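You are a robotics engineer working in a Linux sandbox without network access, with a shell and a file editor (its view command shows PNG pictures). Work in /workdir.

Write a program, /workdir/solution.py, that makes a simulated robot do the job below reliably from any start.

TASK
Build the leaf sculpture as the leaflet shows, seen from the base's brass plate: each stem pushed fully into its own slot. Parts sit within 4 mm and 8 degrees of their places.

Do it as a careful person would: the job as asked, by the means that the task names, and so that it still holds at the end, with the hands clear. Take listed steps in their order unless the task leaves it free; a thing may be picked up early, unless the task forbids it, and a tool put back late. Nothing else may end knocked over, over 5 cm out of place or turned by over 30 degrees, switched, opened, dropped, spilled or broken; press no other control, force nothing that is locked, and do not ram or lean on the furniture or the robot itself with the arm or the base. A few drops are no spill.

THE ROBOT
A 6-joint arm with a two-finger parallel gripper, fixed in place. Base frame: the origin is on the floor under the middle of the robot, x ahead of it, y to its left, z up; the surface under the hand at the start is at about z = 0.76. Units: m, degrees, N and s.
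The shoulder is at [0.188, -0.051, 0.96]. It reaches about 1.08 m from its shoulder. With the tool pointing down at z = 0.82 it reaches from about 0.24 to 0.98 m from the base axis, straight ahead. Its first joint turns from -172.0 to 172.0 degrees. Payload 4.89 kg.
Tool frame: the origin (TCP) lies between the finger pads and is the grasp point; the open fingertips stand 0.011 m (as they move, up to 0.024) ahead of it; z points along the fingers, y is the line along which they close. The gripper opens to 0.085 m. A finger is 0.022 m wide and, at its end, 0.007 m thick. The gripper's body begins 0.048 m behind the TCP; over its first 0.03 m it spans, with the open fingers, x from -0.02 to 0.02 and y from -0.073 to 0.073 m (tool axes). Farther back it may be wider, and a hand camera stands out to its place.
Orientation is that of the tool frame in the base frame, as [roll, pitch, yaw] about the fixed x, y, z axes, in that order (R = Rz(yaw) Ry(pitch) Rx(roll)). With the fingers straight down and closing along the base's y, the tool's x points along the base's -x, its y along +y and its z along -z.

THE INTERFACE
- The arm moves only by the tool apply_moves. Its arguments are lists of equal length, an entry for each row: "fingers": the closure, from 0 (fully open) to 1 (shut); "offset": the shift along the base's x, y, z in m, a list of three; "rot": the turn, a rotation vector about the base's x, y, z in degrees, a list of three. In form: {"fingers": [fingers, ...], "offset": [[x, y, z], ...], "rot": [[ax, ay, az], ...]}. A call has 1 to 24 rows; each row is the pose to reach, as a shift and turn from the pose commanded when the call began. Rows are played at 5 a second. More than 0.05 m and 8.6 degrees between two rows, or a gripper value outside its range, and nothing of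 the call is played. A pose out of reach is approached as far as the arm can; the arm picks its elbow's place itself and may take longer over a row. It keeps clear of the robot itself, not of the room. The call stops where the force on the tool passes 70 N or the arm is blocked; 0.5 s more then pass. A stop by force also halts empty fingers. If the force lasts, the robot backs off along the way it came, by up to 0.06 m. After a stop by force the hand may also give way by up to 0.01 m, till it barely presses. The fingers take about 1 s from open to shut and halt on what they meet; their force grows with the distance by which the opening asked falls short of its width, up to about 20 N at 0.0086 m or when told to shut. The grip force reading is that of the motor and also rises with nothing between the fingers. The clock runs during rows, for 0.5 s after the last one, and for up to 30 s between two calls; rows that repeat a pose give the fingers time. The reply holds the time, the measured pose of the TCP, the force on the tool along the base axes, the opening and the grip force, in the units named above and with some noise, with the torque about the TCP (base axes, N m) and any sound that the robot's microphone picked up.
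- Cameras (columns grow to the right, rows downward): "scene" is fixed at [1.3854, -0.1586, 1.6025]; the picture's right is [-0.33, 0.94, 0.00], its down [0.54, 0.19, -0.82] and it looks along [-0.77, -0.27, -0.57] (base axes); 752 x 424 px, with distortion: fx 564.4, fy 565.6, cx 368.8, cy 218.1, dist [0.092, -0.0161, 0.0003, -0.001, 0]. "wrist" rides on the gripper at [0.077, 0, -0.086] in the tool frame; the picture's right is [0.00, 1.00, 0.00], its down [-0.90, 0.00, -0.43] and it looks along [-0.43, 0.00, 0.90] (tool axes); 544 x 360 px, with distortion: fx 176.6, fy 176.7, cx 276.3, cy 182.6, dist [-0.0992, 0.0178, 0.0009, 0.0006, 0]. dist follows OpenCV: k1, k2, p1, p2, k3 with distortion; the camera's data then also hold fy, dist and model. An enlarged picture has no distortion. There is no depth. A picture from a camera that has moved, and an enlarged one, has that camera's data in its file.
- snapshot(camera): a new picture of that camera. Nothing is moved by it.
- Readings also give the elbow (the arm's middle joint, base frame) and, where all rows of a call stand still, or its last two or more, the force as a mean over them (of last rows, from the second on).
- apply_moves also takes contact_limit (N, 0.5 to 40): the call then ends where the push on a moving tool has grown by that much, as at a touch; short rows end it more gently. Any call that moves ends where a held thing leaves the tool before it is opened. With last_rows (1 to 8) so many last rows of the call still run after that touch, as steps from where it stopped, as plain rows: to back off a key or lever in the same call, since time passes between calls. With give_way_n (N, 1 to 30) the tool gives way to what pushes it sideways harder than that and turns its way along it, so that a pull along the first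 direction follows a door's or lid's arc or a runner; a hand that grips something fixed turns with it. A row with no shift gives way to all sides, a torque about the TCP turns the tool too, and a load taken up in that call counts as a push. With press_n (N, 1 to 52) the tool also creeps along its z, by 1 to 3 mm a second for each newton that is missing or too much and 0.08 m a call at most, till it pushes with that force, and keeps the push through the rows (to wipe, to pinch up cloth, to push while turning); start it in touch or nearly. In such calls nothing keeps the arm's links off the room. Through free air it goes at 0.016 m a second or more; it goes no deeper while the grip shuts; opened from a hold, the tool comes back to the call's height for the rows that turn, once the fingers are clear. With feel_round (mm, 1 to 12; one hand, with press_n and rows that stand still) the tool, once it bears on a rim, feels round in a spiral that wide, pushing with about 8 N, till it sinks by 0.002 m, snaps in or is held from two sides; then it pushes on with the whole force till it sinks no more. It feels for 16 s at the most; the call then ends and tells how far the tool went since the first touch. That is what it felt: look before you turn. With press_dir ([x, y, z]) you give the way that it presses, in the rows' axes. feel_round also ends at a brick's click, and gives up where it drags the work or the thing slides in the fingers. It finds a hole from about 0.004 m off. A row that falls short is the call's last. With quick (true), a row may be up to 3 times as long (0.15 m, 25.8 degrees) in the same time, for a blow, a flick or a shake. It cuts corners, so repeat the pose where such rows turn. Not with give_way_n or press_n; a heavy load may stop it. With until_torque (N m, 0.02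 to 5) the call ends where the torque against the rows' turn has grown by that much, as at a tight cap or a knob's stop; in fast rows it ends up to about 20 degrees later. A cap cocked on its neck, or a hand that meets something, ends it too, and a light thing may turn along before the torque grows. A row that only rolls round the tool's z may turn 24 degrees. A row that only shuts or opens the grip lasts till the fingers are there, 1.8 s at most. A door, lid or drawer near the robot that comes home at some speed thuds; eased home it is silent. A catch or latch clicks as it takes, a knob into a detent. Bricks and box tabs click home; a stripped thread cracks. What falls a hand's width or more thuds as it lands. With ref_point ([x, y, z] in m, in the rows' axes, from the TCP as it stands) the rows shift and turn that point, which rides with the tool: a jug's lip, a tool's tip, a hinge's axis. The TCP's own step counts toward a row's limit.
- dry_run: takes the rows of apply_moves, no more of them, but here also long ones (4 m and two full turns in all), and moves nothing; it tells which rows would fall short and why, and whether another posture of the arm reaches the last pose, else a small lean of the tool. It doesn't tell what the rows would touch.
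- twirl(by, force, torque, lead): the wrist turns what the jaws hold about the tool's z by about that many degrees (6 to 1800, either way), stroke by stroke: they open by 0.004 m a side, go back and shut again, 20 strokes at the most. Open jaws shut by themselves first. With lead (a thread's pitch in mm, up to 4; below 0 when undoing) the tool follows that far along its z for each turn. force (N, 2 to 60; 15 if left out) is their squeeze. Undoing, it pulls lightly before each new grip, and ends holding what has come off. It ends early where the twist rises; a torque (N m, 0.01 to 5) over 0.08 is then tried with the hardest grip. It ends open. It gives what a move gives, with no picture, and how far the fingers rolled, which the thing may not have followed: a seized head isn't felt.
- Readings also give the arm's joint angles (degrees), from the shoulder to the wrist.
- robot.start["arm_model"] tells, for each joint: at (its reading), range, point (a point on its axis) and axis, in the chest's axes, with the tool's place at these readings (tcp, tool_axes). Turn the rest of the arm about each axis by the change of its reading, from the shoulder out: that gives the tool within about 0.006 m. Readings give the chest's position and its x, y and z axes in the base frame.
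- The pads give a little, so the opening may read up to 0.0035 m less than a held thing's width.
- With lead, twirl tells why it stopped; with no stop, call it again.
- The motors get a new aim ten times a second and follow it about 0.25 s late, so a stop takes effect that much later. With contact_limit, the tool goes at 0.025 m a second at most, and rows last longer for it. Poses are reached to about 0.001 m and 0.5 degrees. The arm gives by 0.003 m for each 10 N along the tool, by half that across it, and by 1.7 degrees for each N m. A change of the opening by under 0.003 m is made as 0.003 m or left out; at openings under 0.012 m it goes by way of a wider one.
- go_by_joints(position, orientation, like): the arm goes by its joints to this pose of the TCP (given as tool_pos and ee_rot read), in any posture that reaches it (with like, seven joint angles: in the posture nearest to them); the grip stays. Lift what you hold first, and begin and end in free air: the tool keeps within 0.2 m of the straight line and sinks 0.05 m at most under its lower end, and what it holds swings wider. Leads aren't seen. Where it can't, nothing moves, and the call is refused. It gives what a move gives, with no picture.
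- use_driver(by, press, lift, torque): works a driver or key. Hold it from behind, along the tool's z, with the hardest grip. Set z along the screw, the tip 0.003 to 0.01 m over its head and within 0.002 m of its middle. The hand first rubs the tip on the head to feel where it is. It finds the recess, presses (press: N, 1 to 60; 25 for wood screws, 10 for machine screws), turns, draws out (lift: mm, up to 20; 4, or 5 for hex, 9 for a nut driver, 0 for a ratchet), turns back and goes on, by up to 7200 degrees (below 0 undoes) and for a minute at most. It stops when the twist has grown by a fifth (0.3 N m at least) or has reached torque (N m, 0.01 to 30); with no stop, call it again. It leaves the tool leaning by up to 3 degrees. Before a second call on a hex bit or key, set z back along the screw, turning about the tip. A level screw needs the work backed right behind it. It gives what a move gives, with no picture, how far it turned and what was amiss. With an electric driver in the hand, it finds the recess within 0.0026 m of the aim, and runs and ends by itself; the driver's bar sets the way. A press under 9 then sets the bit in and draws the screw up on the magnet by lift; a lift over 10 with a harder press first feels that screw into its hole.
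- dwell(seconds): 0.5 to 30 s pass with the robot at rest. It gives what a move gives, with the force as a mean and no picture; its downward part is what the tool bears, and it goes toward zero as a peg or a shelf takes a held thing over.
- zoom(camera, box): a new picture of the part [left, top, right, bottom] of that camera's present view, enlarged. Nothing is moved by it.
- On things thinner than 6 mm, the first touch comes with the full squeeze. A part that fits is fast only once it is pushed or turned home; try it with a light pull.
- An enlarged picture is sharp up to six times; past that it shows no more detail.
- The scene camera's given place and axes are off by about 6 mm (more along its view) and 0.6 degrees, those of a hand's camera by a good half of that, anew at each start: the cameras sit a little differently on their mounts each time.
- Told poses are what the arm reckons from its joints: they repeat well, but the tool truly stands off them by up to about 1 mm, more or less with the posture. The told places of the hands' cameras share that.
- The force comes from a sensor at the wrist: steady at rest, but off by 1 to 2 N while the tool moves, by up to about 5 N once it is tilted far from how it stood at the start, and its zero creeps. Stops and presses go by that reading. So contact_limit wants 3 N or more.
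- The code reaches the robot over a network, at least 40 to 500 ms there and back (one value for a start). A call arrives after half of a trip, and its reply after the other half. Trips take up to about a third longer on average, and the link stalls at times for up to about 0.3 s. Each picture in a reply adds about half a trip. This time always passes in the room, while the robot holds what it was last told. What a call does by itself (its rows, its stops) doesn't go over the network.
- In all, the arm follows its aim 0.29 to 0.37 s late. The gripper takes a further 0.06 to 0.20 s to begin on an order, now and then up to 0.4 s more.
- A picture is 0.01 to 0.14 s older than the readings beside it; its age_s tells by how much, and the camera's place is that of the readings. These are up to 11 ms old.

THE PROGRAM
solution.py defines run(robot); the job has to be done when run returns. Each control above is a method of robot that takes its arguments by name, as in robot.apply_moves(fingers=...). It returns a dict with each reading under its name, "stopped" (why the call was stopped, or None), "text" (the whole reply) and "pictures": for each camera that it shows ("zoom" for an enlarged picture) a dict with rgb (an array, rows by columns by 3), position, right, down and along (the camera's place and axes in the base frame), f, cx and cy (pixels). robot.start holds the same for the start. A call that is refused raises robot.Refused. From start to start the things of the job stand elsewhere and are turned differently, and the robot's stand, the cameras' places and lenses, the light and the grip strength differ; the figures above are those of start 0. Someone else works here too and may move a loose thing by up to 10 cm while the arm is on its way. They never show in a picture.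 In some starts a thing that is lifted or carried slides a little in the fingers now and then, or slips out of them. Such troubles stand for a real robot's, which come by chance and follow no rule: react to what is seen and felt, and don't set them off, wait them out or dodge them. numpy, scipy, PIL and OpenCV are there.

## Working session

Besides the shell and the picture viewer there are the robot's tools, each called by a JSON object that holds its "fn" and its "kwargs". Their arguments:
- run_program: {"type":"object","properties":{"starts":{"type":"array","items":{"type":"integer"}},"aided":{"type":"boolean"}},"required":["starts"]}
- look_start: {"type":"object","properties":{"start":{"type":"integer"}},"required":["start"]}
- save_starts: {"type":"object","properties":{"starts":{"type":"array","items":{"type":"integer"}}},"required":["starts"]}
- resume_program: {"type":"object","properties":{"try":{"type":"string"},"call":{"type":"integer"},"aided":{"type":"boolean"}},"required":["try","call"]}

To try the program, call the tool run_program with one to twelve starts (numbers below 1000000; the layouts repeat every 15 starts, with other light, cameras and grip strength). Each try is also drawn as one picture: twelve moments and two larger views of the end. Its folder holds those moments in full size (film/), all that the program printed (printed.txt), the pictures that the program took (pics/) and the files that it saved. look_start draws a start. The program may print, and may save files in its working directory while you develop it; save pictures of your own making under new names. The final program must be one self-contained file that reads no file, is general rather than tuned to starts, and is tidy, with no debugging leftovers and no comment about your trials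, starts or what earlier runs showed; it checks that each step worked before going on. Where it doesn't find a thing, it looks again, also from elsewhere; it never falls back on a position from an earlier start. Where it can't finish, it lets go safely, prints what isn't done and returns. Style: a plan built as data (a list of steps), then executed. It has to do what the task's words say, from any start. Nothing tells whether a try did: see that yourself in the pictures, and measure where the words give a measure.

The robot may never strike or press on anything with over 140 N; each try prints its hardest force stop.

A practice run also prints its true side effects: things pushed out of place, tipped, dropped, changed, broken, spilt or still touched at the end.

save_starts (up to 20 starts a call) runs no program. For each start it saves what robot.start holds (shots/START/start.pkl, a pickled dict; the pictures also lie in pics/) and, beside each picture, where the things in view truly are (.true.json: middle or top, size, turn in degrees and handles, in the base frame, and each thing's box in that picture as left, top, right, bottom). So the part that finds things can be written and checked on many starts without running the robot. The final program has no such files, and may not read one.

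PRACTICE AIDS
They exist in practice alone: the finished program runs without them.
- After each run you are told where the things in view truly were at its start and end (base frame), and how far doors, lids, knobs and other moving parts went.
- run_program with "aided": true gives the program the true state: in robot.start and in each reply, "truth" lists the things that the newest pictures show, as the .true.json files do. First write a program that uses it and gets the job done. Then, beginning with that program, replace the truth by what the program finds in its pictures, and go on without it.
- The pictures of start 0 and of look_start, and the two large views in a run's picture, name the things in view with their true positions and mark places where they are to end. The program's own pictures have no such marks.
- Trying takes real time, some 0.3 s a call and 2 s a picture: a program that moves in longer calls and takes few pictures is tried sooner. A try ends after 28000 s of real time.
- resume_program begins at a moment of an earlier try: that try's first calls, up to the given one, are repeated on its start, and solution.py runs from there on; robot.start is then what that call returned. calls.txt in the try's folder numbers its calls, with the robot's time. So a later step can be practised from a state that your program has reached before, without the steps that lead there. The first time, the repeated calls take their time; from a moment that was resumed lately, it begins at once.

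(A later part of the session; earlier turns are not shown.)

```bash
cd /workdir; cat src/l_work.py src/m_run.py
```

```text
# ---------------------------------------------------------------------------
# Taking stems and putting them down
# ---------------------------------------------------------------------------

class Dropped(Blocked):
    """The stem has left the fingers."""


class Builder:
    TOUCH, RIM_PUSH, HOME_PUSH = 4.0, 5.0, 12.0
    # How far a held stem may be off, along and about its axes with y across the pads, and how it may have slid
    FIRM, LOOSE = (0.0012, 0.0006, 0.0012, 0.01, 0.025, 0.12), (0.004, 0.0006, 0.004, 0.01, 0.1, 0.2)
    SLIDES = sorted(((along, angle) for along in range(-18, 19, 6) for angle in range(-98, 99, 7)
                     if abs(angle) < 30 or not along), key=lambda slide: np.hypot(*slide))
    # Where the tenon feels for its hole, one try after the other
    ASIDES = 0.001 * np.vstack([np.zeros((3, 2)), [far * heading(angle)[:2] for far, first in ((1.3, 0), (1.8, 45), (2.7, 0))
                                                   for angle in range(first, 360, 90)]])

    def __init__(self, robot):
        self.arm = Arm(robot)
        self.table = Table(robot, self.arm)
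        self.stems = {stem.name: stem for stem in self.table.stems}
        self.due, self.sought = [], None
        self.grasp, self.gripped, self.opening = None, None, None

    def survey(self):
        self.table.survey()

    def let_go(self):
        """Open the fingers a little and draw them away along their length."""
        arm = self.arm
        arm.grip(self.opening)
        self.table.in_hand = None
        arm.go(arm.kinematics.off_mast(arm.pose @ pose(-STAND_OFF * UP), 0.0))

    def approach(self, move):
        """Bring the open hand before a stem; tells whether it still lies as planned."""
        table, stem, planned = self.table, move.stem, move.stem.pose
        self.opening = move.grasp.opening(move.margin)
        table.travel(planned @ move.grasp.tool @ pose(-STAND_OFF * UP), self.opening)
        if not table.confirm(stem) and stem is not self.sought:
            table.search(stem.beads.mean(0), [stem])
            self.sought = stem
            return False
        self.sought = None
        return stem.shift_from(planned) < 0.005

    def take(self, stem, grasp):
        """Grip a stem and lift it."""
        arm, table, tool = self.arm, self.table, stem.pose @ grasp.tool
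        if grasp.grounded:
            near, far = shifted(tool, 0.003 * UP), shifted(tool, -0.0025 * UP)
        else:
            near, far = tool @ pose(-0.004 * UP), tool
        arm.go(near @ pose((0.004 - STAND_OFF) * UP))
        if arm.feel(near, far, self.TOUCH):
            if np.linalg.norm((arm.pose - tool)[:3, 3]) > 0.004:
                self.let_go()
                raise Blocked("the fingers met something on their way")
            arm.go(shifted(arm.pose, 0.0005 * UP))
        arm.grip(0.0)
        if abs(arm.opening - grasp.width) > 0.003:
            self.let_go()
            raise Blocked("the fingers did not close on the stem")
        origin, tool, self.gripped = stem.pose, arm.pose, inverse(stem.pose) @ arm.pose
        if grasp.key[0] in ("leaf", "collar", "edges"):
            self.gripped = pose(rotation=turn(UP, 45 - (bearing(self.gripped[:, 1]) + 45) % 90)) @ self.gripped
        table.in_hand, self.grasp = stem, replace(grasp, tool=self.gripped)
        table.ease(arm.kinematics.off_mast(shifted(arm.pose, LIFT * UP), 0.0))
        self.see_held(table.glance(stem))
        if not is_upright(origin) and stem.pose[:3, 2] @ origin[:3, 2] < np.cos(np.radians(10)):
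            self.lower(tool)
            stem.pose = origin
            self.let_go()
            raise Blocked("it turns in the fingers")

    def draw(self, move):
        """Set the fingertips lightly on a stem and draw it along the table."""
        arm, stem = self.arm, move.stem
        tool, shift = stem.pose @ move.grasp.tool, (move.place.pose - stem.pose)[:3, 3] * [1, 1, 0]
        stem.failed.add(move.grasp.key[:3])
        arm.go(shifted(tool, 0.012 * UP))
        if arm.feel(shifted(tool, 0.006 * UP), shifted(tool, -0.003 * UP), self.TOUCH):
            rows = arm.rows_between(arm.pose, shifted(arm.pose, shift), 0.13)
            arm.play([arm.pose] * 2 + rows, press_n=self.TOUCH, press_dir=[0, 0, -1])
            stem.pose = shifted(stem.pose, (arm.pose - tool)[:3, 3] * [1, 1, 0])
        arm.go(shifted(arm.pose, 0.012 * UP))
        arm.go(arm.kinematics.off_mast(arm.pose @ pose((0.012 - STAND_OFF) * UP), 0.0))
        if not self.table.confirm(stem):
            self.table.search(stem.beads.mean(0), [stem])

    def check_grip(self):
        if self.table.in_hand and self.arm.opening < 0.0015:
            raise Dropped("the stem slipped out of the fingers")

    def see_held(self, views):
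        """Find how the stem sits in the fingers; tells whether the views leave no doubt."""
        self.check_grip()
        stem, tool = self.table.in_hand, self.arm.pose
        pinched = apply(self.gripped, (fingertip(0.006) - 0.005) * UP)[2]
        pivot = pose(pinched * UP, turn(UP, bearing(self.gripped[:, 1]) - 90))
        expected = stem.pose = tool @ inverse(self.gripped)
        firm = stem.fit(views, self.FIRM, pivot, WELL_SEEN)
        best, at, sure = firm, stem.pose if firm > SEEN else expected, firm > LIKELY
        for along, angle in self.SLIDES:
            stem.pose = expected @ pivot @ pose(along / 1000 * UP, turn(EY, angle)) @ inverse(pivot)
            score = stem.fit(views, self.LOOSE, pivot)
            if score > max(firm + 0.08, LIKELY, best):
                sure = min(stem.support([view]) for view in views) > SEEN
                if sure or score > max(firm + 0.2, WELL_SEEN):
                    best, at, self.gripped = score, stem.pose, inverse(stem.pose) @ tool
            if best > WELL_SEEN:
                break
        stem.pose, self.grasp = at, replace(self.grasp, tool=inverse(at) @ tool)
        return sure

    def aim(self, place):
        """Look at the held stem and at its hole together; tells whether the views leave no doubt."""
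        table, stem = self.table, self.table.in_hand
        stem.pose = self.arm.pose @ inverse(self.grasp.tool)
        views = table.glance(stem, apply(place.pose, box((-0.05, 0.05), (-0.02, 0.02), (TENON,))), 0.0004)
        self.check_grip()
        if not table.register(place.board, views):
            table.search(place.pose[:3, 3])
            raise Blocked("the hole is not where it was")
        return self.see_held(views)

    def room_at(self, place, most):
        """The tool's pose to let go of the held stem there, up to so far short; chooses the opening for that."""
        for margin in (MARGINS[1], 0.0):
            tool = self.table.space(margin).eased(place.pose, self.grasp, most)
            if tool is not None:
                self.opening = self.grasp.opening(margin)
                return tool
        raise Blocked("held so, it leaves no room for the hand")

    def insert(self, place):
        """Push the held stem fully into a hole."""
        arm, table, stem = self.arm, self.table, self.table.in_hand

        def over(height, aside=(0, 0)):
            return place.pose @ pose([*aside, TENON + height]) @ self.grasp.tool

        def depth(held):
            return TENON - (inverse(place.pose) @ arm.pose @ inverse(held))[2, 3]

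        sure, shown, misses = True, -np.inf, 0
        for attempt in range(len(self.ASIDES)):
            if misses == 2 and shown < 0 or not sure and attempt > shown + 3:
                table.show()
                if self.see_held(table.glance(stem)):
                    self.gripped = self.grasp.tool
                shown = attempt
            if attempt in (0, shown):
                self.room_at(place, 0.002)
                table.travel(over(0.025))
                sure = self.aim(place)
                if not sure and shown < 0:
                    continue
            self.room_at(place, 0.002)
            table.ease(over(0.006))
            sure, aside = self.aim(place), self.ASIDES[misses]
            self.room_at(place, 0.002)
            table.ease(over(0.004, aside))
            touched = arm.feel(over(0.003, aside), over(-0.003, aside), self.RIM_PUSH)
            self.check_grip()
            if not touched or depth(self.grasp.tool) > 0.001:
                arm.feel(over(0.003 - TENON, aside), over(-0.006 - TENON, aside), self.HOME_PUSH)
                sure = self.aim(place)
                if stem.shift_from(place.pose) < 0.008 and depth(self.grasp.tool) > TENON - 0.0025:
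                    return
            misses += 1
            if depth(self.grasp.tool) < -0.0015:  # it met the top early, so it has slid down in the fingers
                self.gripped, misses = shifted(self.gripped, -depth(self.gripped) * UP), min(misses, 1)
            stem.pose = arm.pose @ inverse(self.grasp.tool)
            table.ease(shifted(arm.pose, (max(depth(self.grasp.tool), 0) + 0.008) * UP))
        raise Blocked("it would not go into its hole")

    def lower(self, tool):
        """Lower the held stem till it rests, at the most to just under this pose of the tool."""
        self.arm.feel(shifted(tool, 0.004 * UP), shifted(tool, -0.002 * UP), self.TOUCH)
        self.check_grip()
        self.arm.go(shifted(self.arm.pose, 0.0007 * UP))

    def leave(self, at):
        """Let go of the held stem, and see that it stays at this pose."""
        table, stem = self.table, self.table.in_hand
        stem.pose, stem.failed = at, set()
        self.let_go()
        if not table.confirm(stem):
            table.search(stem.beads.mean(0), [stem])

    def put(self, move):
        """Put the held stem in its place; failing that, where it is best taken up again."""
        arm, table, stem = self.arm, self.table, move.stem
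        for attempt in range(3):
            place = move.place
            try:
                if place.board:
                    self.insert(place)
                else:
                    tool = self.room_at(place, 0.012)
                    table.travel(shifted(tool, 0.025 * UP))
                    self.lower(tool)
                return self.leave(place.pose)
            except Blocked as trouble:
                self.check_grip()
                if not table.in_hand:
                    raise
                print(f"{stem.name} stem: {trouble}")
            table.ease(arm.kinematics.off_mast(shifted(arm.pose, 0.02 * UP), 0.0))
            if not self.see_held(table.glance(stem)):
                table.show()
                self.see_held(table.glance(stem))
            again = attempt == 0 and place.board is table.base
            move = best_move(table, stem, self.grasp, again, place.pose[None, :3, 3])[1]
            if place.board and not (move and move.place.board is table.base):
                stem.unsuited.add(self.grasp.manner)
            if not move:
                break
        raise Blocked("held so, it has no good place")

    def carry_out(self, move):
        table, stem = self.table, move.stem
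        try:
            if not self.approach(move):
                return
            if move.grasp.key[0] == "press":
                self.draw(move)
            else:
                self.take(stem, move.grasp)
                self.put(move)
        except Blocked as trouble:
            print(f"{stem.name} stem: {trouble}")
            if not table.in_hand:
                stem.failed.add(move.grasp.key[:3])
            elif self.arm.opening > 0.0015:
                self.set_down()
            table.in_hand = None
            table.search(stem.beads.mean(0), [stem])

    def set_down(self):
        """Lower the held stem as it is onto a free part of the table, and let go of it."""
        arm, table, stem = self.arm, self.table, self.table.in_hand
        spots = Planner(table.space(MARGINS[0]), table.clutter, stem).spots((0,))
        with suppress(Blocked):
            table.hover([apply(spot.pose, stem.length / 2 * UP) for spot in spots[:12]])
        low = shifted(arm.pose, (TABLE - 0.005 - stem.beads[:, 2].min()) * UP)
        arm.feel(low, low, self.TOUCH)
        stem.pose = arm.pose @ inverse(self.grasp.tool)
        self.let_go()

    def seat(self, names):
        """Seat these stems, and again any of the earlier ones that has come out."""
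        table, fruitless = self.table, 0
        self.due += [self.stems[name] for name in names]
        wanted = self.due
        for _ in range(30):
            wanted = [stem for stem in wanted + [s for s in self.due if s not in wanted] if not stem.is_home()]
            if not wanted:
                return
            move = choose_move(table, wanted)
            if move:
                wanted.sort(key=lambda stem: stem is not move.stem)
                self.carry_out(move)
            elif fruitless < 3:
                fruitless += 1
                for stem in table.stems:
                    stem.failed, stem.unsuited = set(), set()
                table.survey()
            else:
                break
        raise Blocked("no way was found to seat the rest")

    def inspect(self):
        """Look the sculpture over from both sides, and mend what is amiss."""
        table = self.table
        for _ in range(3):
            table.search(table.base.pose[:3, 3], table.stems)
            if all(stem.is_home() for stem in table.stems):
                return
            self.seat([])

    def let_go_safely(self):
        """Set down what is held, and draw the hand clear."""
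        if self.table.in_hand:
            self.set_down()
        self.table.rise()


# ---------------------------------------------------------------------------
# The plan
# ---------------------------------------------------------------------------

# The leaflet's design, from left to right as seen from the brass plate
SLOTS = ["short gold", "tall black", "medium green", "tall gold", "short black",
         "tall green", "medium gold", "short green", "medium black"]

PLAN = [
    (Builder.survey,),
    (Builder.seat, ["short gold", "short black", "short green"]),
    (Builder.seat, ["medium green", "medium gold", "medium black"]),
    (Builder.seat, ["tall black", "tall gold", "tall green"]),
    (Builder.inspect,),
]


def run(robot):
    builder = Builder(robot)
    for slot, name in enumerate(SLOTS):
        builder.stems[name].slot = slot
    for steps in (PLAN, [(Builder.let_go_safely,)]):
        try:
            for step, *arguments in steps:
                step(builder, *arguments)
        except (Blocked, robot.Refused) as trouble:
            print(f"Stopped: {trouble}")
    undone = [name for name in SLOTS if not builder.stems[name].is_home()]
    print(f"Not in their slots: the {', '.join(undone)} stems." if undone else "The sculpture is built.")
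```

```bash
cd /workdir; cat src/i_space.py src/k_table.py
```

```text
# ---------------------------------------------------------------------------
# Grasps, and the room that the robot has for them
# ---------------------------------------------------------------------------

STAND_OFF, LIFT, CLIMB_STEP = 0.045, 0.04, 0.02


@lru_cache(maxsize=None)
def hand_points(opening):
    """Points on the fingers, and on the rest of the hand."""
    def skin(parts, spacing):
        points = np.vstack([np.linspace(a, b, int(np.linalg.norm(b - a) / spacing) + 2) for part in parts
                            for face in part[ConvexHull(part).simplices] for a, b in itertools.combinations(face, 2)])
        return points[np.unique((points / spacing).round(), axis=0, return_index=True)[1]]

    parts = [part * [1, side, 1] for part in finger_parts(opening) for side in (1, -1)]
    return np.vstack([skin(parts[:4], 0.005), *parts[:4]]), skin(parts[4:] + body_parts(), 0.012)


@dataclass(frozen=True, eq=False)
class Grasp:
    tool: np.ndarray  # the tool's pose in the stem's frame
    width: float  # of what comes between the pads
    spare: float  # how much shallower it may be
    cost: float
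    key: tuple
    grounded: bool = False  # whether the fingertips are to go down till they touch

    @property
    def manner(self):
        return self.key[0], *self.key[3:]

    def opening(self, margin):
        return self.width and round(self.width + (0.012 if margin > 0.002 else 0.007), 3)


def pinch(place, roll, pitch, flip, depth):
    """The tool's pose in a stem's frame, with the pads' foremost corner so deep past its axis at this place.

    The fingers close across the leaf at roll 0 and lean over it at a pitch above 0; with flip 1 the
    camera is on the tenon's side.
    """
    side, sine, cosine = heading(roll + 90), np.sin(np.radians(pitch)), np.cos(np.radians(pitch))
    z, x = -side * cosine - UP * sine, side * sine - UP * cosine
    tips = UP * place - side * depth + np.sign(pitch) * PAD_HALF_WIDTH * x
    return pose(tips - z * fingertip(0.006), axes(z, flip * x))


def flange_pinch(roll, offset, flip):
    """The tool's pose in a stem's frame, to pinch the collar by its faces with the fingertips on the tenon."""
    side, across = heading(roll + 90), heading(roll)
    tips = UP * (TENON + COLLAR_TOP) / 2 + side * (abs(side) @ [0.006, 0.0035, 0]) + across * offset
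    return pose(tips + side * fingertip(0.004), axes(-side, flip * across))


@lru_cache(maxsize=None)
def shank_places(length, roll, pitch, depth):
    """Places on the shank where the pads fit between collar and leaf, with the play at each."""
    points, radii, shank = stem_beads(length)
    places = np.arange(COLLAR_TOP + 0.002, length - LEAF, 0.001)
    moved = (points[~shank] - places[:, None, None] * UP).reshape(-1, 3)
    gaps = [hand_gaps(pinch(0, roll, pitch, 1, depth), opening, moved, np.tile(radii[~shank], len(places)))
            for opening in (0.006, 0.018)]
    play = np.min(gaps, axis=(0, 1)).reshape(len(places), -1).min(1)
    good = np.flatnonzero(play >= max(min(play.max() - 0.0002, 0.004), 0.0012))
    if not len(good):
        return []
    count = int(np.ptp(places[good]) / 0.012) + 1
    chosen = good[np.linspace(0, len(good) - 1, count).astype(int)] if count > 1 else good[[len(good) // 2]]
    return list(zip(places[chosen], play[chosen]))


@lru_cache(maxsize=None)
def grasps_at_roll(length, roll, upright, heavy):
    """The ways to hold a stem with the fingers closing along this direction.

    A pinch on shank or collar has to be near the point of balance, or the stem turns in it.
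    """
    balance, lever = 0.55 * length - 0.004, 0.034 if heavy else 0.06
    kinds = []
    askew = abs((roll + 45) % 90 - 45)
    flat = abs((roll + 90) % 180 - 90) < 45
    for pitch, depth in itertools.product((45, 35, 55, 25, 65, 0, -20, -35, -50), (0.008, 0.005)):
        for place, play in shank_places(length, roll, pitch, depth):
            cost = abs(pitch - 45) / 40 + 100 * max(0.004 - play, 0) + (depth < 0.006) / 5
            cost += abs(place - balance + (0.01 if heavy else 0.02)) / (3 * lever)
            kinds.append(("shank", place, pitch, depth, 0.006, depth - 0.0025, cost))
    if askew < 16 and not flat:
        for pitch in (90, 70, 50) if upright else (0, 25, -25, 45):
            depth = 0.011 if upright else 0.008
            kinds.append(("leaf", length - 0.03, pitch, depth, 0.004, depth + 0.008, 1.0 + abs(pitch - 90) / 90))
    if askew < 21 and not upright:
        for pitch in (0, 25, -25):
            width = 0.018 if flat else 0.013
            kinds.append(("collar", 0.017 + pitch / 5000, pitch, 0.006, width, 0.006, 2.5 + abs(pitch) / 50))
            if flat:
                kinds.append(("edges", length - 0.033, pitch, 0.006, 0.036, 0.0055, 3.5 + abs(pitch) / 50))
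    grasps = []
    for flip in (1, -1):
        grasps += [Grasp(pinch(place, roll, pitch, flip, depth), width, spare, cost + 0.9 * (flip < 0),
                         (kind, round(place / 0.025), round(roll / 90), pitch, flip))
                   for kind, place, pitch, depth, width, spare, cost in kinds
                   if abs(place - balance) < lever or kind == "leaf"]
        corner = np.sign(heading(roll + 90)) * [0.009, 0.0065, 0] @ heading(roll)
        for offset in () if upright else (0, 0.009, -0.009):
            if askew < 6 or offset * corner >= 0:
                grasps.append(Grasp(flange_pinch(roll, offset, flip), 0.004, 0.0005, 4.5 + 50 * abs(offset),
                                    ("flange", offset, round(roll / 90), 0, flip), grounded=True))
    points, radii, _ = stem_beads(length)
    return [grasp for grasp in grasps if hand_gaps(grasp.tool, grasp.width, points, radii)[1].min() > 0.002]


def grasps_for(stem, at):
    """The ways to hold a stem that lies or stands so, the better first."""
    upright = is_upright(at)
    level = 0 if upright else 5 * round((bearing(at[2, :2]) - 90) / 5)
    rolls = [q + k for q in range(0, 360, 90) for k in (0, 20, -20)] if upright else (0, 10, -10, 20, -20)
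    grasps = [replace(grasp, cost=grasp.cost + abs((roll + 45) % 90 - 45) / 12)
              for roll in rolls for grasp in grasps_at_roll(stem.length, (level + roll) % 360, upright, stem.heavy)]
    return sorted(grasps, key=lambda grasp: grasp.cost)


def presses_for(stem):
    """The ways to set the shut fingertips on the leaf or the collar of a lying stem, the better first."""
    across, presses = stem.pose[:3, 0], []
    spots = [(stem.length - 0.031, aside, 0.002, 0.018, 60 * abs(aside)) for aside in (0, 0.007, -0.007)]
    for place, aside, half_thickness, half_width, cost in spots + [(0.018, 0, 0.0065, 0.009, 1.0)]:
        height = half_thickness + (half_width - half_thickness) * abs(across[2])
        top = apply(stem.pose, place * UP) + aside * across * [1, 1, 0] + height * UP
        for lean, yaw in itertools.product((0, 15, -15, 30, -30), range(0, 360, 30)):
            rotation = turn(UP, yaw) @ turn(EY, 180 + lean)
            tool = pose(top - rotation @ [-np.sign(lean) * PAD_HALF_WIDTH, 0, fingertip(0)], rotation)
            presses.append(Grasp(inverse(stem.pose) @ tool, 0.0, 0.0, cost + abs(lean) / 60,
                                 ("press", place + aside, yaw // 90, lean, 1)))
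    return sorted(presses, key=lambda press: press.cost)


class Space:
    """The room that boards, clutter and some stems leave, less a margin."""

    STEP = 0.0015

    def __init__(self, kinematics, clutter, boards, stems, margin):
        self.kinematics, self.margin, self.spare, self.boards = kinematics, margin, 700 * margin, boards
        coarse = clutter.chart
        self.chart = Chart([coarse.corner, coarse.places(np.array(coarse.size) - 1)], 0.0, self.STEP)
        things = cv2.warpAffine(clutter.heights, np.eye(2, 3) * coarse.step / self.STEP, self.chart.size,
                                flags=cv2.INTER_NEAREST)
        ground = np.zeros_like(things)
        for board in boards:
            outline = cv2.convexHull(self.chart.cells(board.corners()).round().astype(np.int32))
            cv2.fillConvexPoly(ground, outline, board.size[2])
        beads = np.vstack([np.zeros((0, 5))] + [
            np.column_stack([apply(s.pose, points), radii, np.full(len(radii), is_upright(s.pose))])
            for s in stems for points, radii, _ in [stem_beads(s.length)]])
        self.beads, tops = beads[:, :3], np.zeros_like(things)
        high = (beads[:, 4] > 0) | (beads[:, 2] > TABLE + 0.05)
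        self.points, self.radii = beads[high, :3], beads[high, 3]
        for heights, some in ((tops, beads[high]), (ground, beads[~high])):
            for way in [0 * UP] + [heading(a) for a in range(0, 360, 45)]:
                rims = some[:, :3] + (some[:, 3:4] - self.STEP / 2) * way
                np.maximum.at(heights, self.index(rims), some[:, 2] + some[:, 3] - TABLE)
        self.fine = self.grown(np.maximum(ground, things + 0.003 * (things > 0)), margin)
        self.rough = np.maximum(self.grown(ground, 0.003 + margin), self.grown(things, 0.006 + 2 * margin))
        self.all = np.max([ground, things, tops], axis=0)
        self.wide, self.far = self.grown(self.all, 0.012 + 2 * margin), self.grown(self.all, 0.06)

    def grown(self, heights, margin):
        cells = int(margin / self.STEP + 0.5)
        shape = cv2.MORPH_ELLIPSE if cells < 6 else cv2.MORPH_RECT
        return cv2.dilate(heights, cv2.getStructuringElement(shape, (2 * cells + 1,) * 2))

    def index(self, points):
        cells = np.clip(self.chart.cells(points) + 0.5, 0, np.array(self.chart.size) - 1).astype(int)
        return cells[..., 1], cells[..., 0]

    def above(self, heights, points):
        """How far these points keep above a map of heights."""
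        return (points[..., 2] - TABLE - heights[self.index(points)]).min(-1)

    def arm_clear(self, tool, spare=None):
        q = self.kinematics.joints(tool, self.spare if spare is None else spare)
        if q is None:
            return False
        places = self.kinematics.chain(q)[0][2:]
        return self.above(self.far, np.linspace(places[:-1], places[1:], 5).reshape(-1, 3)) > 0.06

    def hand_clear(self, tool, opening, upwards=0.0):
        """Whether there is room for the hand at this pose, and for so far above it."""
        fingers, body = (apply(tool, points) for points in hand_points(opening))
        if self.above(self.fine, fingers) < 0 or self.above(self.rough, body) < 0.003 + self.margin:
            return False
        rises = np.arange(0, upwards + 0.001, 0.012)
        points = (self.points - rises[:, None, None] * UP).reshape(-1, 3)
        near = np.linalg.norm(points - apply(tool, -0.07 * UP), axis=1) < 0.14
        if near.any():
            fingers, body = hand_gaps(tool, opening, points[near], np.tile(self.radii, len(rises))[near])
            if fingers.min() < self.margin or body.min() < self.margin + 0.001:
                return False
        return self.arm_clear(tool)

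    def workable(self, tool, grasp):
        """Whether the open hand can come and go along its axis, and the shut one from above."""
        opening = grasp.opening(self.margin)
        return (all(self.hand_clear(tool @ pose(-k * UP), opening) for k in (0, STAND_OFF / 2, STAND_OFF))
                and self.arm_clear(shifted(tool, LIFT * UP))
                and self.hand_clear(tool, grasp.width, 0.16)
                and self.hand_clear(tool @ pose(-STAND_OFF * UP), opening, 0.16))

    def eased(self, at, grasp, most):
        """The tool's pose for a stem at this pose, raised by up to so much to clear the fingers; or None."""
        tool = at @ grasp.tool
        rise = max(0.0005 - self.above(self.fine, apply(tool, hand_points(grasp.opening(self.margin))[0])), 0)
        tool = shifted(tool, rise * UP)
        return tool if rise <= most and self.workable(tool, grasp) else None

    def fitted(self, at, grasp):
        """This grasp on a stem at this pose, made as shallow as it has to be; or None."""
        tool = self.eased(at, grasp, grasp.spare)
        if tool is None:
            return None
        return replace(grasp, tool=inverse(at) @ tool, grounded=grasp.grounded or tool[2, 3] > (at @ grasp.tool)[2, 3])

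    def stem_clear(self, stem, at):
        """Whether a stem can be lowered to stand at this pose."""
        points = apply(at, stem_beads(stem.length)[0])[:, :2]
        return not len(self.beads) or cKDTree(self.beads[:, :2]).query(points)[0].min() > 0.006

    def load_clear(self, points):
        near = len(self.points) and cKDTree(self.points).query(points)[0].min() < 0.008 + self.margin
        return not near and self.above(self.rough, points) > 0.004

    def in_sight(self, tool, opening, points, eye):
        """The share of these points that neither the robot nor anything else hides from the eye."""
        rays = (points[:, None] + np.geomspace(0.004, 0.9, 60)[:, None] * unit(eye - points)[:, None]).reshape(-1, 3)
        places = self.kinematics.chain(self.kinematics.solve(tool))[0]
        links = cKDTree(np.linspace(places[:-1], places[1:], 10).reshape(-1, 3)).query(rays)[0] - 0.09
        room = np.min([*hand_gaps(tool, opening, rays, 0.004), links, self.above(self.all, rays[:, None])], axis=0)
        return (room.reshape(len(points), -1).min(1) > 0).mean()

    def climb(self, tool, opening, load):
        """Poses that lead up from this one, as straight and as far as there is room and reach."""
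        poses, out = [tool], bearing(tool[:3, 3] - self.kinematics.origin)
        sways = [0 * UP] + [far * heading(out + angle) for far in (0.008, 0.016, 0.03) for angle in (180, 0, 90, 270)]
        while poses[-1][2, 3] < TABLE + 0.55:
            for sway in sways:
                step = self.kinematics.off_mast(shifted(poses[-1], sway + CLIMB_STEP * UP), self.spare)
                plumb = not len(load) or np.linalg.norm((step - tool)[:2, 3]) < 0.003
                if (is_near(step, poses[-1], Arm.ROW_SHIFT, Arm.ROW_TURN) and self.hand_clear(step, opening)
                        and (plumb or self.load_clear(apply(step, load)))):
                    poses.append(step)
                    break
            else:
                break
        return poses

    def route(self, arm, a, b, opening, load):
        """The poses up from a and across, and those down to b, with these points in the hand; or None."""
        body = np.vstack([*hand_points(opening), load])
        climbs = [self.climb(end, opening, load) for end in (a, b)]

        def is_high(tool):
            return self.above(self.wide, apply(tool, body)) > 0.008 + 2 * self.margin

        for z in np.arange(max(a[2, 3], b[2, 3]), max(climb[-1][2, 3] for climb in climbs) + 0.01, CLIMB_STEP):
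            up, down = ([step for step in climb if step[2, 3] < z + CLIMB_STEP / 2] for climb in climbs)
            if is_high(up[-1]) and is_high(down[-1]):
                for rows in arm.ways(up[-1], down[-1]):
                    if all(map(is_high, rows)) and all(self.arm_clear(row, 0.0) for row in rows[1:-1]):
                        return up[1:] + up[-1:] + rows[1::2] + down[-1:], down[-2::-1]
        return None


# ---------------------------------------------------------------------------
# What is known of the things on the table, and the looking that keeps it true
# ---------------------------------------------------------------------------

class Table:
    EYE_HEIGHT, SAFE_HEIGHT, STEREO_STEP, BUMP = 1.16, 1.08, pose(0.04 * EY), 8.0

    def __init__(self, robot, arm):
        self.arm, self.eyes, self.clutter = arm, Eyes(robot, arm), None
        self.boards = self.base, self.block = sculpture_base(), packing_block()
        self.stems = [Stem(size, colour, self.boards) for size in LENGTHS for colour in COLOURS]
        self.in_hand = None

    def known(self, *but):
        """The stems that lie or stand at known places."""
        return [stem for stem in self.stems if stem.pose is not None and stem not in (self.in_hand, *but)]

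    def space(self, margin, *but):
        return Space(self.arm.kinematics, self.clutter, self.boards, self.known(*but), margin)

    def load(self):
        """Points of the held stem, in the tool's frame."""
        return apply(inverse(self.arm.pose), self.in_hand.beads) if self.in_hand else np.zeros((0, 3))

    def way_to(self, goal, opening=0.0):
        arm, load, opening = self.arm, self.load(), round(max(opening, self.arm.opening), 3)
        return next(filter(None, (self.space(m).route(arm, arm.pose, goal, opening, load) for m in MARGINS)), None)

    def drive(self, route):
        """Go along a route; on the way down, slowly and only till a touch."""
        self.carry(route[0])
        self.carry(route[1], contact_limit=self.BUMP)

    def travel(self, goal, opening=0.0):
        """Take the hand to this pose over all that is in the way, opening it so far if it is empty."""
        route = self.way_to(goal, opening)
        if not route:
            self.rise()
            route = self.way_to(goal, opening)
        if not route:
            raise Blocked("there is no way for the hand")
        if not self.in_hand:
            self.arm.set_opening(opening)
        self.drive(route)

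    def hover(self, middles, eye=None):
        """Take the held stem, leaning as it does, to just over one of these places, best in sight of the eye."""
        arm, space, load, trials = self.arm, self.space(MARGINS[0]), self.load(), []
        opening = round(max(arm.opening, 0), 3)
        body = np.vstack([*hand_points(opening), load])
        for (rank, middle), yaw in itertools.product(enumerate(middles), range(-150, 151, 30)):
            tool = pose(middle, turn(UP, yaw) @ arm.pose[:3, :3]) @ pose(-load.mean(0))
            tool = shifted(tool, (0.03 - space.above(space.wide, apply(tool, body))) * UP)
            if space.arm_clear(tool):
                worth = -rank / 50 if eye is None else (space.in_sight(tool, opening, apply(tool, load[::3]), eye)
                                                        + abs(tool[:3, 1] @ unit(eye - middle)) / 4)
                trials.append((abs(yaw) / 900 + tool[2, 3] / 2 - worth, tool))
        for _, tool in sorted(trials, key=lambda trial: trial[0])[:5]:
            route = self.way_to(tool)
            if route:
                return self.drive(route)

    def show(self):
        """Hold the stem where the scene camera sees it well."""
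        self.hover(np.linspace(self.base.pose[:3, 3], self.block.pose[:3, 3], 4), self.eyes.scene.first["position"])

    def carry(self, rows, **options):
        """As Arm.follow, with the pose of a held stem kept up to date."""
        before = self.arm.pose
        try:
            self.arm.follow(rows, **options)
        finally:
            if self.in_hand:
                self.in_hand.pose = self.arm.pose @ inverse(before) @ self.in_hand.pose

    def ease(self, goal):
        self.carry(self.arm.rows_between(self.arm.pose, goal, 0.25))

    def cross(self, goal):
        """Go from one pose high over the table to another; tells whether there was a way."""
        rows = next(self.arm.ways(self.arm.pose, goal), None)
        if rows:
            self.carry(rows[1::2] + [goal])
        return bool(rows)

    def rise(self):
        """Take the hand up over all that stands on the table, and open it wide if it is empty."""
        arm, height = self.arm, self.SAFE_HEIGHT + 0.1 * bool(self.in_hand)
        steps = [arm.kinematics.off_mast(arm.pose)]
        if self.clutter:
            steps += self.space(MARGINS[-1]).climb(steps[0], round(max(arm.opening, 0), 3), self.load())[1:]
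        self.carry(arm.rows_between(arm.pose, steps[0]) + [step for step in steps[1:] if step[2, 3] < height])
        top = arm.kinematics.nearby(shifted(arm.pose, max(height - arm.pose[2, 3], 0) * UP))
        if top is not None:
            self.carry([arm.kinematics.off_mast(row) for row in arm.rows_between(arm.pose, top, 0.5)])
        if not self.in_hand:
            arm.set_opening(arm.FULL_OPENING)

    def directions(self):
        """The level ways from the base to the block, and across that away from the robot."""
        along = unit((self.block.pose - self.base.pose)[:3, 3] * [1, 1, 0])
        across = np.cross(UP, along)
        return along, across * np.sign(across @ (self.block.pose[:3, 3] - self.arm.kinematics.origin))

    def tour(self, line):
        """Take the hand's camera along the front and then the back of a line of places; tells which at each."""
        away = self.directions()[1]
        self.rise()
        for side, offset, lean, row in ((-1, -0.17, 0.3, line), (1, 0.11, 0.0, line[::-1])):
            rotation = axes(-UP + lean * away, side * away)
            for place in row:
                eye = np.array([*(place + offset * away)[:2], self.EYE_HEIGHT + 0.1 * bool(self.in_hand)])
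                tool = pose(eye - rotation @ self.eyes.mount[:3, 3], rotation)
                tool = self.arm.kinematics.nearby(tool, (0, 12, -12, 24, -24), self.STEREO_STEP)
                if tool is not None and self.cross(tool):
                    yield side < 0

    def spot_boards(self):
        """Find the boards roughly: with the scene camera, and failing that with the hand's from all round."""
        arm, origin = self.arm, self.arm.kinematics.origin
        self.rise()
        first, chart, views = arm.pose, Chart(origin, 1.0, 0.0015), []
        for swing in (0, 25, 50, 75, 50, 25, 0, -25, -50, -75):
            if views:
                tool = arm.kinematics.nearby(arm.kinematics.swung(first, swing))
                if tool is not None:
                    self.cross(tool)
                views.append(self.eyes.wide(self.eyes.wrist))
            views[:1] = [self.eyes.wide(self.eyes.scene)]
            matches = [board.match(dark_spots(views, chart, board.top)) for board in self.boards]
            if all(count > 4.2 for count, _ in matches):
                self.base.pose, self.block.pose = (at for _, at in matches)
                return views[0]
        raise Blocked("the base or the packing block is nowhere to be seen")

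    def survey(self):
        """Look over the whole work area and find everything afresh."""
        eyes, first = self.eyes, self.clutter is None
        whole = self.spot_boards() if first else None
        along, away = self.directions()
        ends = self.base.pose[:3, 3] - 0.13 * along, self.block.pose[:3, 3] + 0.2 * along
        views, pairs = [], []
        for k, front in enumerate(self.tour(np.linspace(*ends, 5) + (not first) * 0.02 * (along + away))):
            views.append(eyes.wide(eyes.wrist))
            if front or k % 2 == 0:
                self.arm.go(self.arm.pose @ self.STEREO_STEP, pace=1.0)
                pairs.append((views[-1], eyes.wide(eyes.wrist)))
            if k == 0:
                close = eyes.close(eyes.scene, disc(self.block.pose[:3, 3] + 0.04 * away, 0.29), 0.0008, 6)
        if first:
            self.learn_cameras(views, [whole, close])
        else:
            self.refind_boards(views)
        views.append(close)
        area = np.vstack([self.base.corners(0.1 if first else 0.2), self.block.corners(0.27 if first else 0.33)])
        find_stems(self.stems, views, area)
        self.clutter = Clutter(views + [whole] * first, [DepthMap(*pair) for pair in pairs], self.boards,
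                               self.known(), np.vstack([self.base.corners(0.28), self.block.corners(0.35)]))

    def learn_cameras(self, wrist_views, scene_views):
        """Learn the table's colour in each camera, the cameras' errors and the boards' true poses."""
        for views in (wrist_views, scene_views[1:]):
            pixels = np.vstack([view.rgb[view.clear > 0][::11] for view in views])
            views[0].camera.table_colour = np.median(pixels, axis=0).astype(np.float32)
        for board in self.boards:
            count, board.pose = board.match(dark_spots(wrist_views, Chart(board.pose[:3, 3], 0.3, 0.001), board.top))
            if count < 4.2:
                raise Blocked("the base or the packing block is not where it seemed to be")
        calibrate(self.eyes.wrist, self.boards, wrist_views, 0.025, free=True)
        calibrate(self.eyes.scene, self.boards, scene_views, 0.06, free=False)

    def register(self, board, views, play=0.001):
        """Correct a board's pose, and with it the stems that stand in it; tells whether it is there."""
        standing = {stem: stem.hole_in(board) for stem in self.known() if stem.hole_in(board) is not None}
        board.filled, last, told = set(standing.values()), board.pose, [view.told for view in views]
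        reaches = (0.004, 0.002, 0.0015, 0.001)
        if play > 0.001:
            board.pose, reaches = self.sought(board, views), (0.008, *reaches)
        there = register(board, views, reaches, play) > 0.3
        if not there:
            board.pose = last
            for view, as_told in zip(views, told):
                view.told = as_told
        for stem in standing:
            stem.pose = board.pose @ inverse(last) @ stem.pose
        return there

    def sought(self, board, views):
        if board is self.base:
            return board.trace(views)
        at = board.match(dark_spots(views, Chart(board.pose[:3, 3], 0.3, 0.001), board.top))[1]
        if at is None:
            return board.pose
        quarters = [slid(at, (0, 0, k * np.pi / 2)) for k in range(4)]
        return max(quarters, key=lambda quarter: quarter[:3, 0] @ board.pose[:3, 0])

    def refind_boards(self, views):
        for board in self.boards:
            if not self.register(board, views):
                self.register(board, views, play=0.01)

    def search(self, middle, wanted=()):
        """Look round a place from above; find the boards, the wanted stems and those nearby afresh."""
        middle, views = np.array([*middle[:2], TABLE]), []
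        area, along = disc(middle, 0.22), self.directions()[0]
        for _ in self.tour([middle - 0.1 * along, middle + 0.1 * along]):
            views.append(self.eyes.close(self.eyes.wrist, area, 0.0009))
        views.append(self.eyes.close(self.eyes.scene, area, 0.0008))
        self.refind_boards(views)
        near = [stem for stem in self.known(*wanted) if np.linalg.norm((stem.beads - middle)[:, :2], axis=1).min() < 0.07]
        if near or wanted:
            find_stems([*wanted, *near], views, area, self.known(*wanted, *near))

    def glance(self, stem, also=(), detail=0.0005):
        """Both cameras' views of a stem, and of some points, with what is close round them."""
        points = (np.vstack([stem.beads[::3], *also])[:, None] + box(*[(-0.012, 0.012)] * 3)).reshape(-1, 3)
        views = [self.eyes.close(camera, points, detail, 2) for camera in (self.eyes.wrist, self.eyes.scene)]
        others = [(other.colour == stem.colour, part) for other in self.known(stem) for part in other.parts]
        for view in views:
            view.screen([part for alike, part in others if not alike], [part for alike, part in others if alike])
        return views

    def confirm(self, stem):
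        """Refine the pose of a stem that the hand is near; tells whether it is there."""
        last, spread, pivot = stem.pose, (0.002, 0.002, 0.002, 0.03, 0.03, 0.2), None
        if any(stem.hole_in(board) is not None for board in self.boards):
            spread, pivot = (0.0007, 0.0007, 0.001, 0.02, 0.02, 0.05), pose(TENON * UP)
        there = stem.fit(self.glance(stem), spread, pivot, WELL_SEEN) > LIKELY
        stem.pose = stem.pose if there else last
        return there


def disc(middle, radius):
    """Points just over the table, round a place."""
    points = box(*[np.linspace(-radius, radius, 13)] * 2, (0,))
    return points[np.linalg.norm(points, axis=1) < 1.02 * radius] + [*middle[:2], TABLE + 0.01]
```

```bash
cd /workdir; cat src/a_basics.py src/b_hand.py src/c_arm.py
```

```text
import copy
import itertools
from contextlib import suppress
from dataclasses import dataclass, replace
from functools import cached_property, lru_cache

import cv2
import numpy as np
from scipy import ndimage
from scipy.optimize import least_squares
from scipy.spatial import ConvexHull, cKDTree
from scipy.spatial.transform import Rotation

# ---------------------------------------------------------------------------
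# Geometry. A pose is a 4 x 4 matrix; lengths are in m and angles in degrees.
# ---------------------------------------------------------------------------

EX, EY, UP = np.eye(3)


def unit(v):
    v = np.asarray(v, float)
    return v / np.linalg.norm(v, axis=-1, keepdims=True)


def heading(angle):
    return np.array([np.cos(np.radians(angle)), np.sin(np.radians(angle)), 0.0])


def bearing(v):
    return np.degrees(np.arctan2(v[1], v[0]))


def turn(axis, angle):
    return Rotation.from_rotvec(unit(axis) * angle, degrees=True).as_matrix()


def axes(z, x):
    """The rotation with this z axis whose x axis is nearest to x."""
    z = unit(z)
    x = unit(x - np.dot(x, z) * z)
    return np.column_stack([x, np.cross(z, x), z])


def pose(position=(0, 0, 0), rotation=np.eye(3)):
    t = np.eye(4)
    t[:3, :3], t[:3, 3] = rotation, position
    return t


def inverse(t):
    return pose(-t[:3, :3].T @ t[:3, 3], t[:3, :3].T)


def apply(t, points):
    return np.asarray(points, float) @ t[:3, :3].T + t[:3, 3]


def shifted(t, shift):
    return pose(t[:3, 3] + shift, t[:3, :3])


def nudge(six):
    """The small motion with this shift and rotation vector (in radians)."""
    return pose(six[:3], cv2.Rodrigues(np.asarray(six[3:], float))[0])


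def turn_between(a, b):
    return Rotation.from_matrix(b[:3, :3] @ a[:3, :3].T).as_rotvec(degrees=True)


def is_near(a, b, shift, angle):
    return np.linalg.norm((a - b)[:3, 3]) < shift and np.linalg.norm(turn_between(a, b)) < angle


def box(x, y, z):
    return np.array(list(itertools.product(x, y, z)), float)


# ---------------------------------------------------------------------------
# The hand, as convex parts in the tool frame
# ---------------------------------------------------------------------------

PAD_HALF_WIDTH = 0.011


def fingertip(opening):
    """How far the fingertips stand ahead of the TCP."""
    return -0.0325 + np.sqrt(0.057 ** 2 - (opening / 2 - 0.006) ** 2)


def finger_parts(opening):
    """Pad, finger and linkage on the +y side."""
    h, t, share = opening / 2, fingertip(opening), opening / 0.085
    knuckle_y, knuckle_z = 0.064 + 0.006 * share, -0.064 - 0.022 * share
    ankle = [(h, t - 0.037), (h + 0.015, t - 0.037), (h + 0.035, t - 0.046)]
    links = [(h, t - 0.055), (h + 0.038, t - 0.052), (knuckle_y, knuckle_z),
             (knuckle_y, knuckle_z - 0.01), (0.04, -0.1), (0.004, -0.1)]
    return [box((-0.011, 0.011), (h, h + 0.007), (t - 0.038, t)),
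            box((-0.009, 0.009), (h, h + 0.0145), (t - 0.045, t - 0.006)),
            np.array([(x, y, z) for x in (-0.0135, 0.0135) for y, z in ankle + links[:2]]),
            np.array([(x, y, z) for x in (-0.0195, 0.0195) for y, z in links])]


def body_parts():
    """Palm, housing, cable box, camera and the camera's strut."""
    rim = [0.042 * heading(a)[:2] for a in range(0, 360, 45)]
    lens = box(*[(-0.015, 0.015)] * 3) @ turn(EY, -25.5).T + [0.082, 0, -0.0985]
    return [box((-0.02, 0.02), (-0.03, 0.03), (-0.1, -0.048)),
            np.array([(x, y, z) for x, y in rim for z in (-0.2, -0.1)]),
            box((-0.054, -0.028), (-0.018, 0.018), (-0.124, -0.084)),
            lens,
            np.vstack([box((0.03,), (-0.007, 0.007), (-0.128, -0.112)),
                       box((0.075,), (-0.007, 0.007), (-0.112, -0.096))])]


class Solid:
    """Convex parts, for the distance of points from them."""

    def __init__(self, parts):
        faces = [np.unique(ConvexHull(part).equations.round(6), axis=0) for part in parts]
        self.corners = np.vstack(parts)
        self.faces = np.vstack(faces).astype(np.float32)
        self.firsts = np.cumsum([0] + [len(f) for f in faces[:-1]])

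    def distance(self, points):
        """At most the true distance; below zero inside."""
        over = self.faces[:, :3] @ np.asarray(points, np.float32).T + self.faces[:, 3:]
        return np.min([part.max(0) for part in np.split(over, self.firsts[1:])], axis=0)


@lru_cache(maxsize=None)
def hand_solids(opening):
    """The fingers on the +y side, and the rest of the hand."""
    parts = finger_parts(opening)
    return Solid(parts[:2]), Solid(parts[2:] + body_parts())


def hand_gaps(tool, opening, points, radii):
    """How far beads are from the fingers, and from the rest of the hand."""
    local = apply(inverse(tool), points)
    local[:, 1] = abs(local[:, 1])
    return [solid.distance(local) - radii for solid in hand_solids(opening)]


# ---------------------------------------------------------------------------
# The arm
# ---------------------------------------------------------------------------

SPARE = 1.0


class Kinematics:
    """Closed-form joints of the six-joint arm, elbow up and wrist not flipped."""

    # The robot's mast limits the swing of the first joint, by the lean of the second and by how far out the wrist is.
    LEAST_BY_LEAN = (11, 17, 24, 42, 46, 50, 56), (-113.5, -107.5, -107.5, -115.5, -119, -124, -142)
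    LEAST_BY_WRIST = (0.275, 0.3, 0.32, 0.335, 0.36), (-105, -107, -109.5, -113, -140)
    MOST_BY_LEAN = (-25, -19, -15, -2, 3), (29, 37, 66, 96, 118)
    # The last four joints keep within these angles, clear of straight and of folded postures.
    EASY = np.array([(-180, 180), (-180, 180), (8, 156), (-6, 231), (14, 166), (-180, 180)])

    def __init__(self, start):
        model = start["arm_model"]
        real = [k for k, axis in enumerate(model["axis"]) if np.any(axis)]
        point = np.array(model["point"])[real]
        across, last = np.array(model["axis"])[[real[1], real[5]]]
        self.limits = np.clip(np.array(model["range"])[real] + [1, -1], *self.EASY.T[..., None])
        self.origin = np.array(start["chest position"]) + point[0]

        def flat(v):
            return np.linalg.norm(v - across * (v @ across))

        self.upper, self.fore = flat(point[2] - point[1]), flat(point[3] - point[2])
        self.side = (point[4] - point[0]) @ across
        self.reach = (np.array(model["tcp"]) - point[4]) @ last
        self.link = np.linalg.norm(np.array(model["tcp"]) - self.reach * last - point[4])
        self.barred = []  # postures that the arm has turned out not to reach

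    def solve(self, tool):
        """The joints for a pose of the tool, or None where it is out of reach."""
        x, z = tool[:3, 0], tool[:3, 2]
        centre = tool[:3, 3] - self.reach * z - self.origin
        radius = np.hypot(centre[0], centre[1])
        if radius < self.side + 0.03:
            return None
        swing = bearing(centre) - np.degrees(np.arcsin(self.side / radius))
        out, across = heading(swing), heading(swing + 90)
        link = unit(np.cross(z, across))
        wrist = centre - self.link * link
        r, h = wrist @ out, wrist[2]
        cosine = (r * r + h * h - self.upper ** 2 - self.fore ** 2) / (2 * self.upper * self.fore)
        if abs(cosine) > 1:
            return None
        elbow = np.arccos(cosine)
        lift = np.arctan2(r, h) - np.arctan2(self.fore * np.sin(elbow), self.upper + self.fore * cosine)
        pitch = np.arctan2(-link[2], link @ out)
        yaw = np.arccos(np.clip(z @ across, -1, 1))
        roll = np.arctan2(np.cross(-link, x) @ z, -link @ x)
        return np.array([swing, *np.degrees([lift, elbow, lift + elbow - pitch, yaw, roll])])

    def joints(self, tool, spare=0.0):
        """As solve, but only for a posture that is within the arm's range, with some degrees to spare."""
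        q = self.solve(tool)
        if q is None or np.any(q < self.limits[:, 0] + 2 * spare) or np.any(q > self.limits[:, 1] - 2 * spare):
            return None
        if self.overswing(q, spare) or any(np.all(abs(q - other) < [3, 3, 6, 15, 15, 60]) for other in self.barred):
            return None
        return q

    def overswing(self, q, spare):
        out = np.sin(np.radians([q[1], q[1] + q[2]])) @ [self.upper, self.fore]
        least = max(np.interp(q[1], *self.LEAST_BY_LEAN), np.interp(out, *self.LEAST_BY_WRIST))
        return q[0] - min(max(q[0], least + spare), np.interp(q[1], *self.MOST_BY_LEAN) - spare)

    def swung(self, tool, angle):
        return pose(self.origin, turn(UP, angle)) @ shifted(tool, -self.origin)

    def off_mast(self, tool, spare=SPARE):
        """This pose, swung as far as it takes to keep some degrees from the mast."""
        q = self.solve(tool)
        return tool if q is None else self.swung(tool, -self.overswing(q, spare + 0.01))

    def nearby(self, tool, yaws=(0,), partner=np.eye(4)):
        """This pose, or one that is a little nearer, farther or turned, that is in reach with its partner."""
        out = unit((tool[:3, 3] - self.origin) * [1, 1, 0])
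        for shift, sign, yaw in itertools.product(np.arange(0, 0.3, 0.015), (-1, 1), yaws):
            trial = pose(tool[:3, 3] + sign * shift * out, turn(UP, yaw) @ tool[:3, :3])
            trial = self.off_mast(self.off_mast(trial @ partner) @ inverse(partner))
            a, b = self.joints(trial, SPARE), self.joints(trial @ partner, SPARE)
            if a is not None and b is not None and abs(a - b).max() < 40:
                return trial
        return None

    def chain(self, q):
        """The places of shoulder, elbow and wrist joints, and the tool's pose."""
        out, across = heading(q[0]), heading(q[0] + 90)

        def leaning(angle):
            return out * np.sin(np.radians(angle)) + UP * np.cos(np.radians(angle))

        elbow = self.origin + self.upper * leaning(q[1])
        wrist = elbow + self.fore * leaning(q[1] + q[2])
        link = leaning(q[1] + q[2] - q[3] + 90)
        centre = wrist + self.side * across + self.link * link
        z = turn(-link, q[4] - 90) @ np.cross(across, link)
        places = np.array([self.origin + self.side * across, elbow + self.side * across, elbow,
                           wrist, wrist + self.side * across, centre])
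        return places, pose(centre + self.reach * z, axes(z, turn(z, q[5]) @ -link))


class Blocked(Exception):
    """A step went otherwise than planned."""


class Arm:
    ROW_SHIFT, ROW_TURN, ROWS, FULL_OPENING = 0.045, 8.0, 22, 0.085

    def __init__(self, robot):
        self.robot, self.reading = robot, robot.start
        self.kinematics = Kinematics(robot.start)
        self.closure = 0.0

    @property
    def pose(self):
        rotation = Rotation.from_euler("xyz", self.reading["ee_rot"], degrees=True)
        return pose(self.reading["tool_pos"], rotation.as_matrix())

    @property
    def opening(self):
        return self.reading["grip_width"]

    @property
    def force(self):
        return np.array(self.reading["ft_force"])

    def parts(self):
        """Convex solids round the hand and the links, as they stand."""
        fingers = [part * [1, side, 1] for part in finger_parts(max(self.opening, 0)) for side in (1, -1)]
        places = self.kinematics.chain(self.kinematics.solve(self.pose))[0]
        ball = 0.072 * unit(np.delete(box(*[(-1, 0, 1)] * 3), 13, axis=0))
        links = [np.vstack([a + ball, b + ball]) for a, b in zip(places, places[1:])]
        return [apply(self.pose, part) for part in fingers + body_parts()], links

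    def set_opening(self, opening):
        """Choose the opening that the next rows will ask for."""
        self.closure = float(np.clip(1 - opening / self.FULL_OPENING, 0, 1))

    def rows_between(self, a, b, pace=1.0):
        """Poses from a to b: in a straight line, turning as the joints would."""
        qa, qb = self.kinematics.solve(a), self.kinematics.solve(b)
        whole = turn_between(a, b)
        by_joints = qa is not None and qb is not None and max(np.linalg.norm(whole), abs(qa[5] - qb[5])) > 25
        shift = b[:3, 3] - a[:3, 3]
        angle = max(np.linalg.norm(whole), abs(qa[5] - qb[5] - qa[0] + qb[0]) if by_joints else 0)
        count = int(max(np.linalg.norm(shift) / self.ROW_SHIFT, angle / self.ROW_TURN) / pace) + 1
        for _ in range(6):
            rows = []
            for t in np.arange(1, count) / count:
                if by_joints:
                    rotation = self.kinematics.chain(qa + (qb - qa) * t)[1][:3, :3]
                else:
                    rotation = Rotation.from_rotvec(whole * t, degrees=True).as_matrix() @ a[:3, :3]
                rows.append(pose(a[:3, 3] + shift * t, rotation))
            rows.append(b)
            widest = max(np.linalg.norm(turn_between(p, q)) for p, q in zip([a] + rows, rows))
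            if widest <= self.ROW_TURN * pace:
                return rows
            count += 1 + int(count * min(widest / (self.ROW_TURN * pace) - 1, 0.5))
        raise Blocked("no smooth way between two poses")

    def rows_by_joints(self, a, b, pace):
        """Poses from a to b as the joints would go, keeping off the mast."""
        kinematics, rows = self.kinematics, [a]
        fine = [kinematics.off_mast(kinematics.chain(q)[1], 0.3)
                for q in np.linspace(kinematics.solve(a), kinematics.solve(b), 250)[1:-1]] + [b]
        for row, following in zip(fine, fine[1:]):
            if not is_near(rows[-1], following, pace * self.ROW_SHIFT, pace * self.ROW_TURN):
                rows.append(row)
        return rows[1:] + [b]

    def ways(self, a, b):
        """The ways from a to b that keep within reach, each as poses that lie half a row apart."""
        for between in (self.rows_between, self.rows_by_joints):
            rows = between(a, b, 0.5)
            if all(self.kinematics.joints(row) is not None for row in rows[1:-1]):
                yield rows

    def play(self, rows, **options):
        """Go through these poses; tells why the arm stopped short, or None."""
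        origin = self.pose
        for first in range(0, len(rows), self.ROWS):
            part = rows[first:first + self.ROWS]
            self.reading = self.robot.apply_moves(
                fingers=[self.closure] * len(part),
                offset=[(row[:3, 3] - origin[:3, 3]).tolist() for row in part],
                rot=[turn_between(origin, row).tolist() for row in part], **options)
            if self.reading["stopped"]:
                return self.reading["stopped"]
            origin = part[-1]
            if "out of reach" in self.reading["text"] and not is_near(self.pose, origin, 0.002, 1.0):
                self.kinematics.barred.append(self.kinematics.solve(self.pose))
                raise Blocked("the arm can't reach there")
        return None

    def follow(self, rows, **options):
        """Go through free air along these poses and come to rest."""
        stop = self.play(rows + rows[-1:], **options)
        if stop:
            raise Blocked(stop)

    def go(self, goal, pace=0.25):
        self.follow(self.rows_between(self.pose, goal, pace))

    def feel(self, near, far, limit):
        """Go to one pose and creep on to the other, but stop at a touch; tells whether there was one."""
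        rows = self.rows_between(self.pose, near, 0.15) + self.rows_between(near, far, 0.025)
        return self.play(rows + rows[-1:], contact_limit=limit) is not None

    def grip(self, opening):
        self.set_opening(opening)
        self.play([self.pose] * 2)
```

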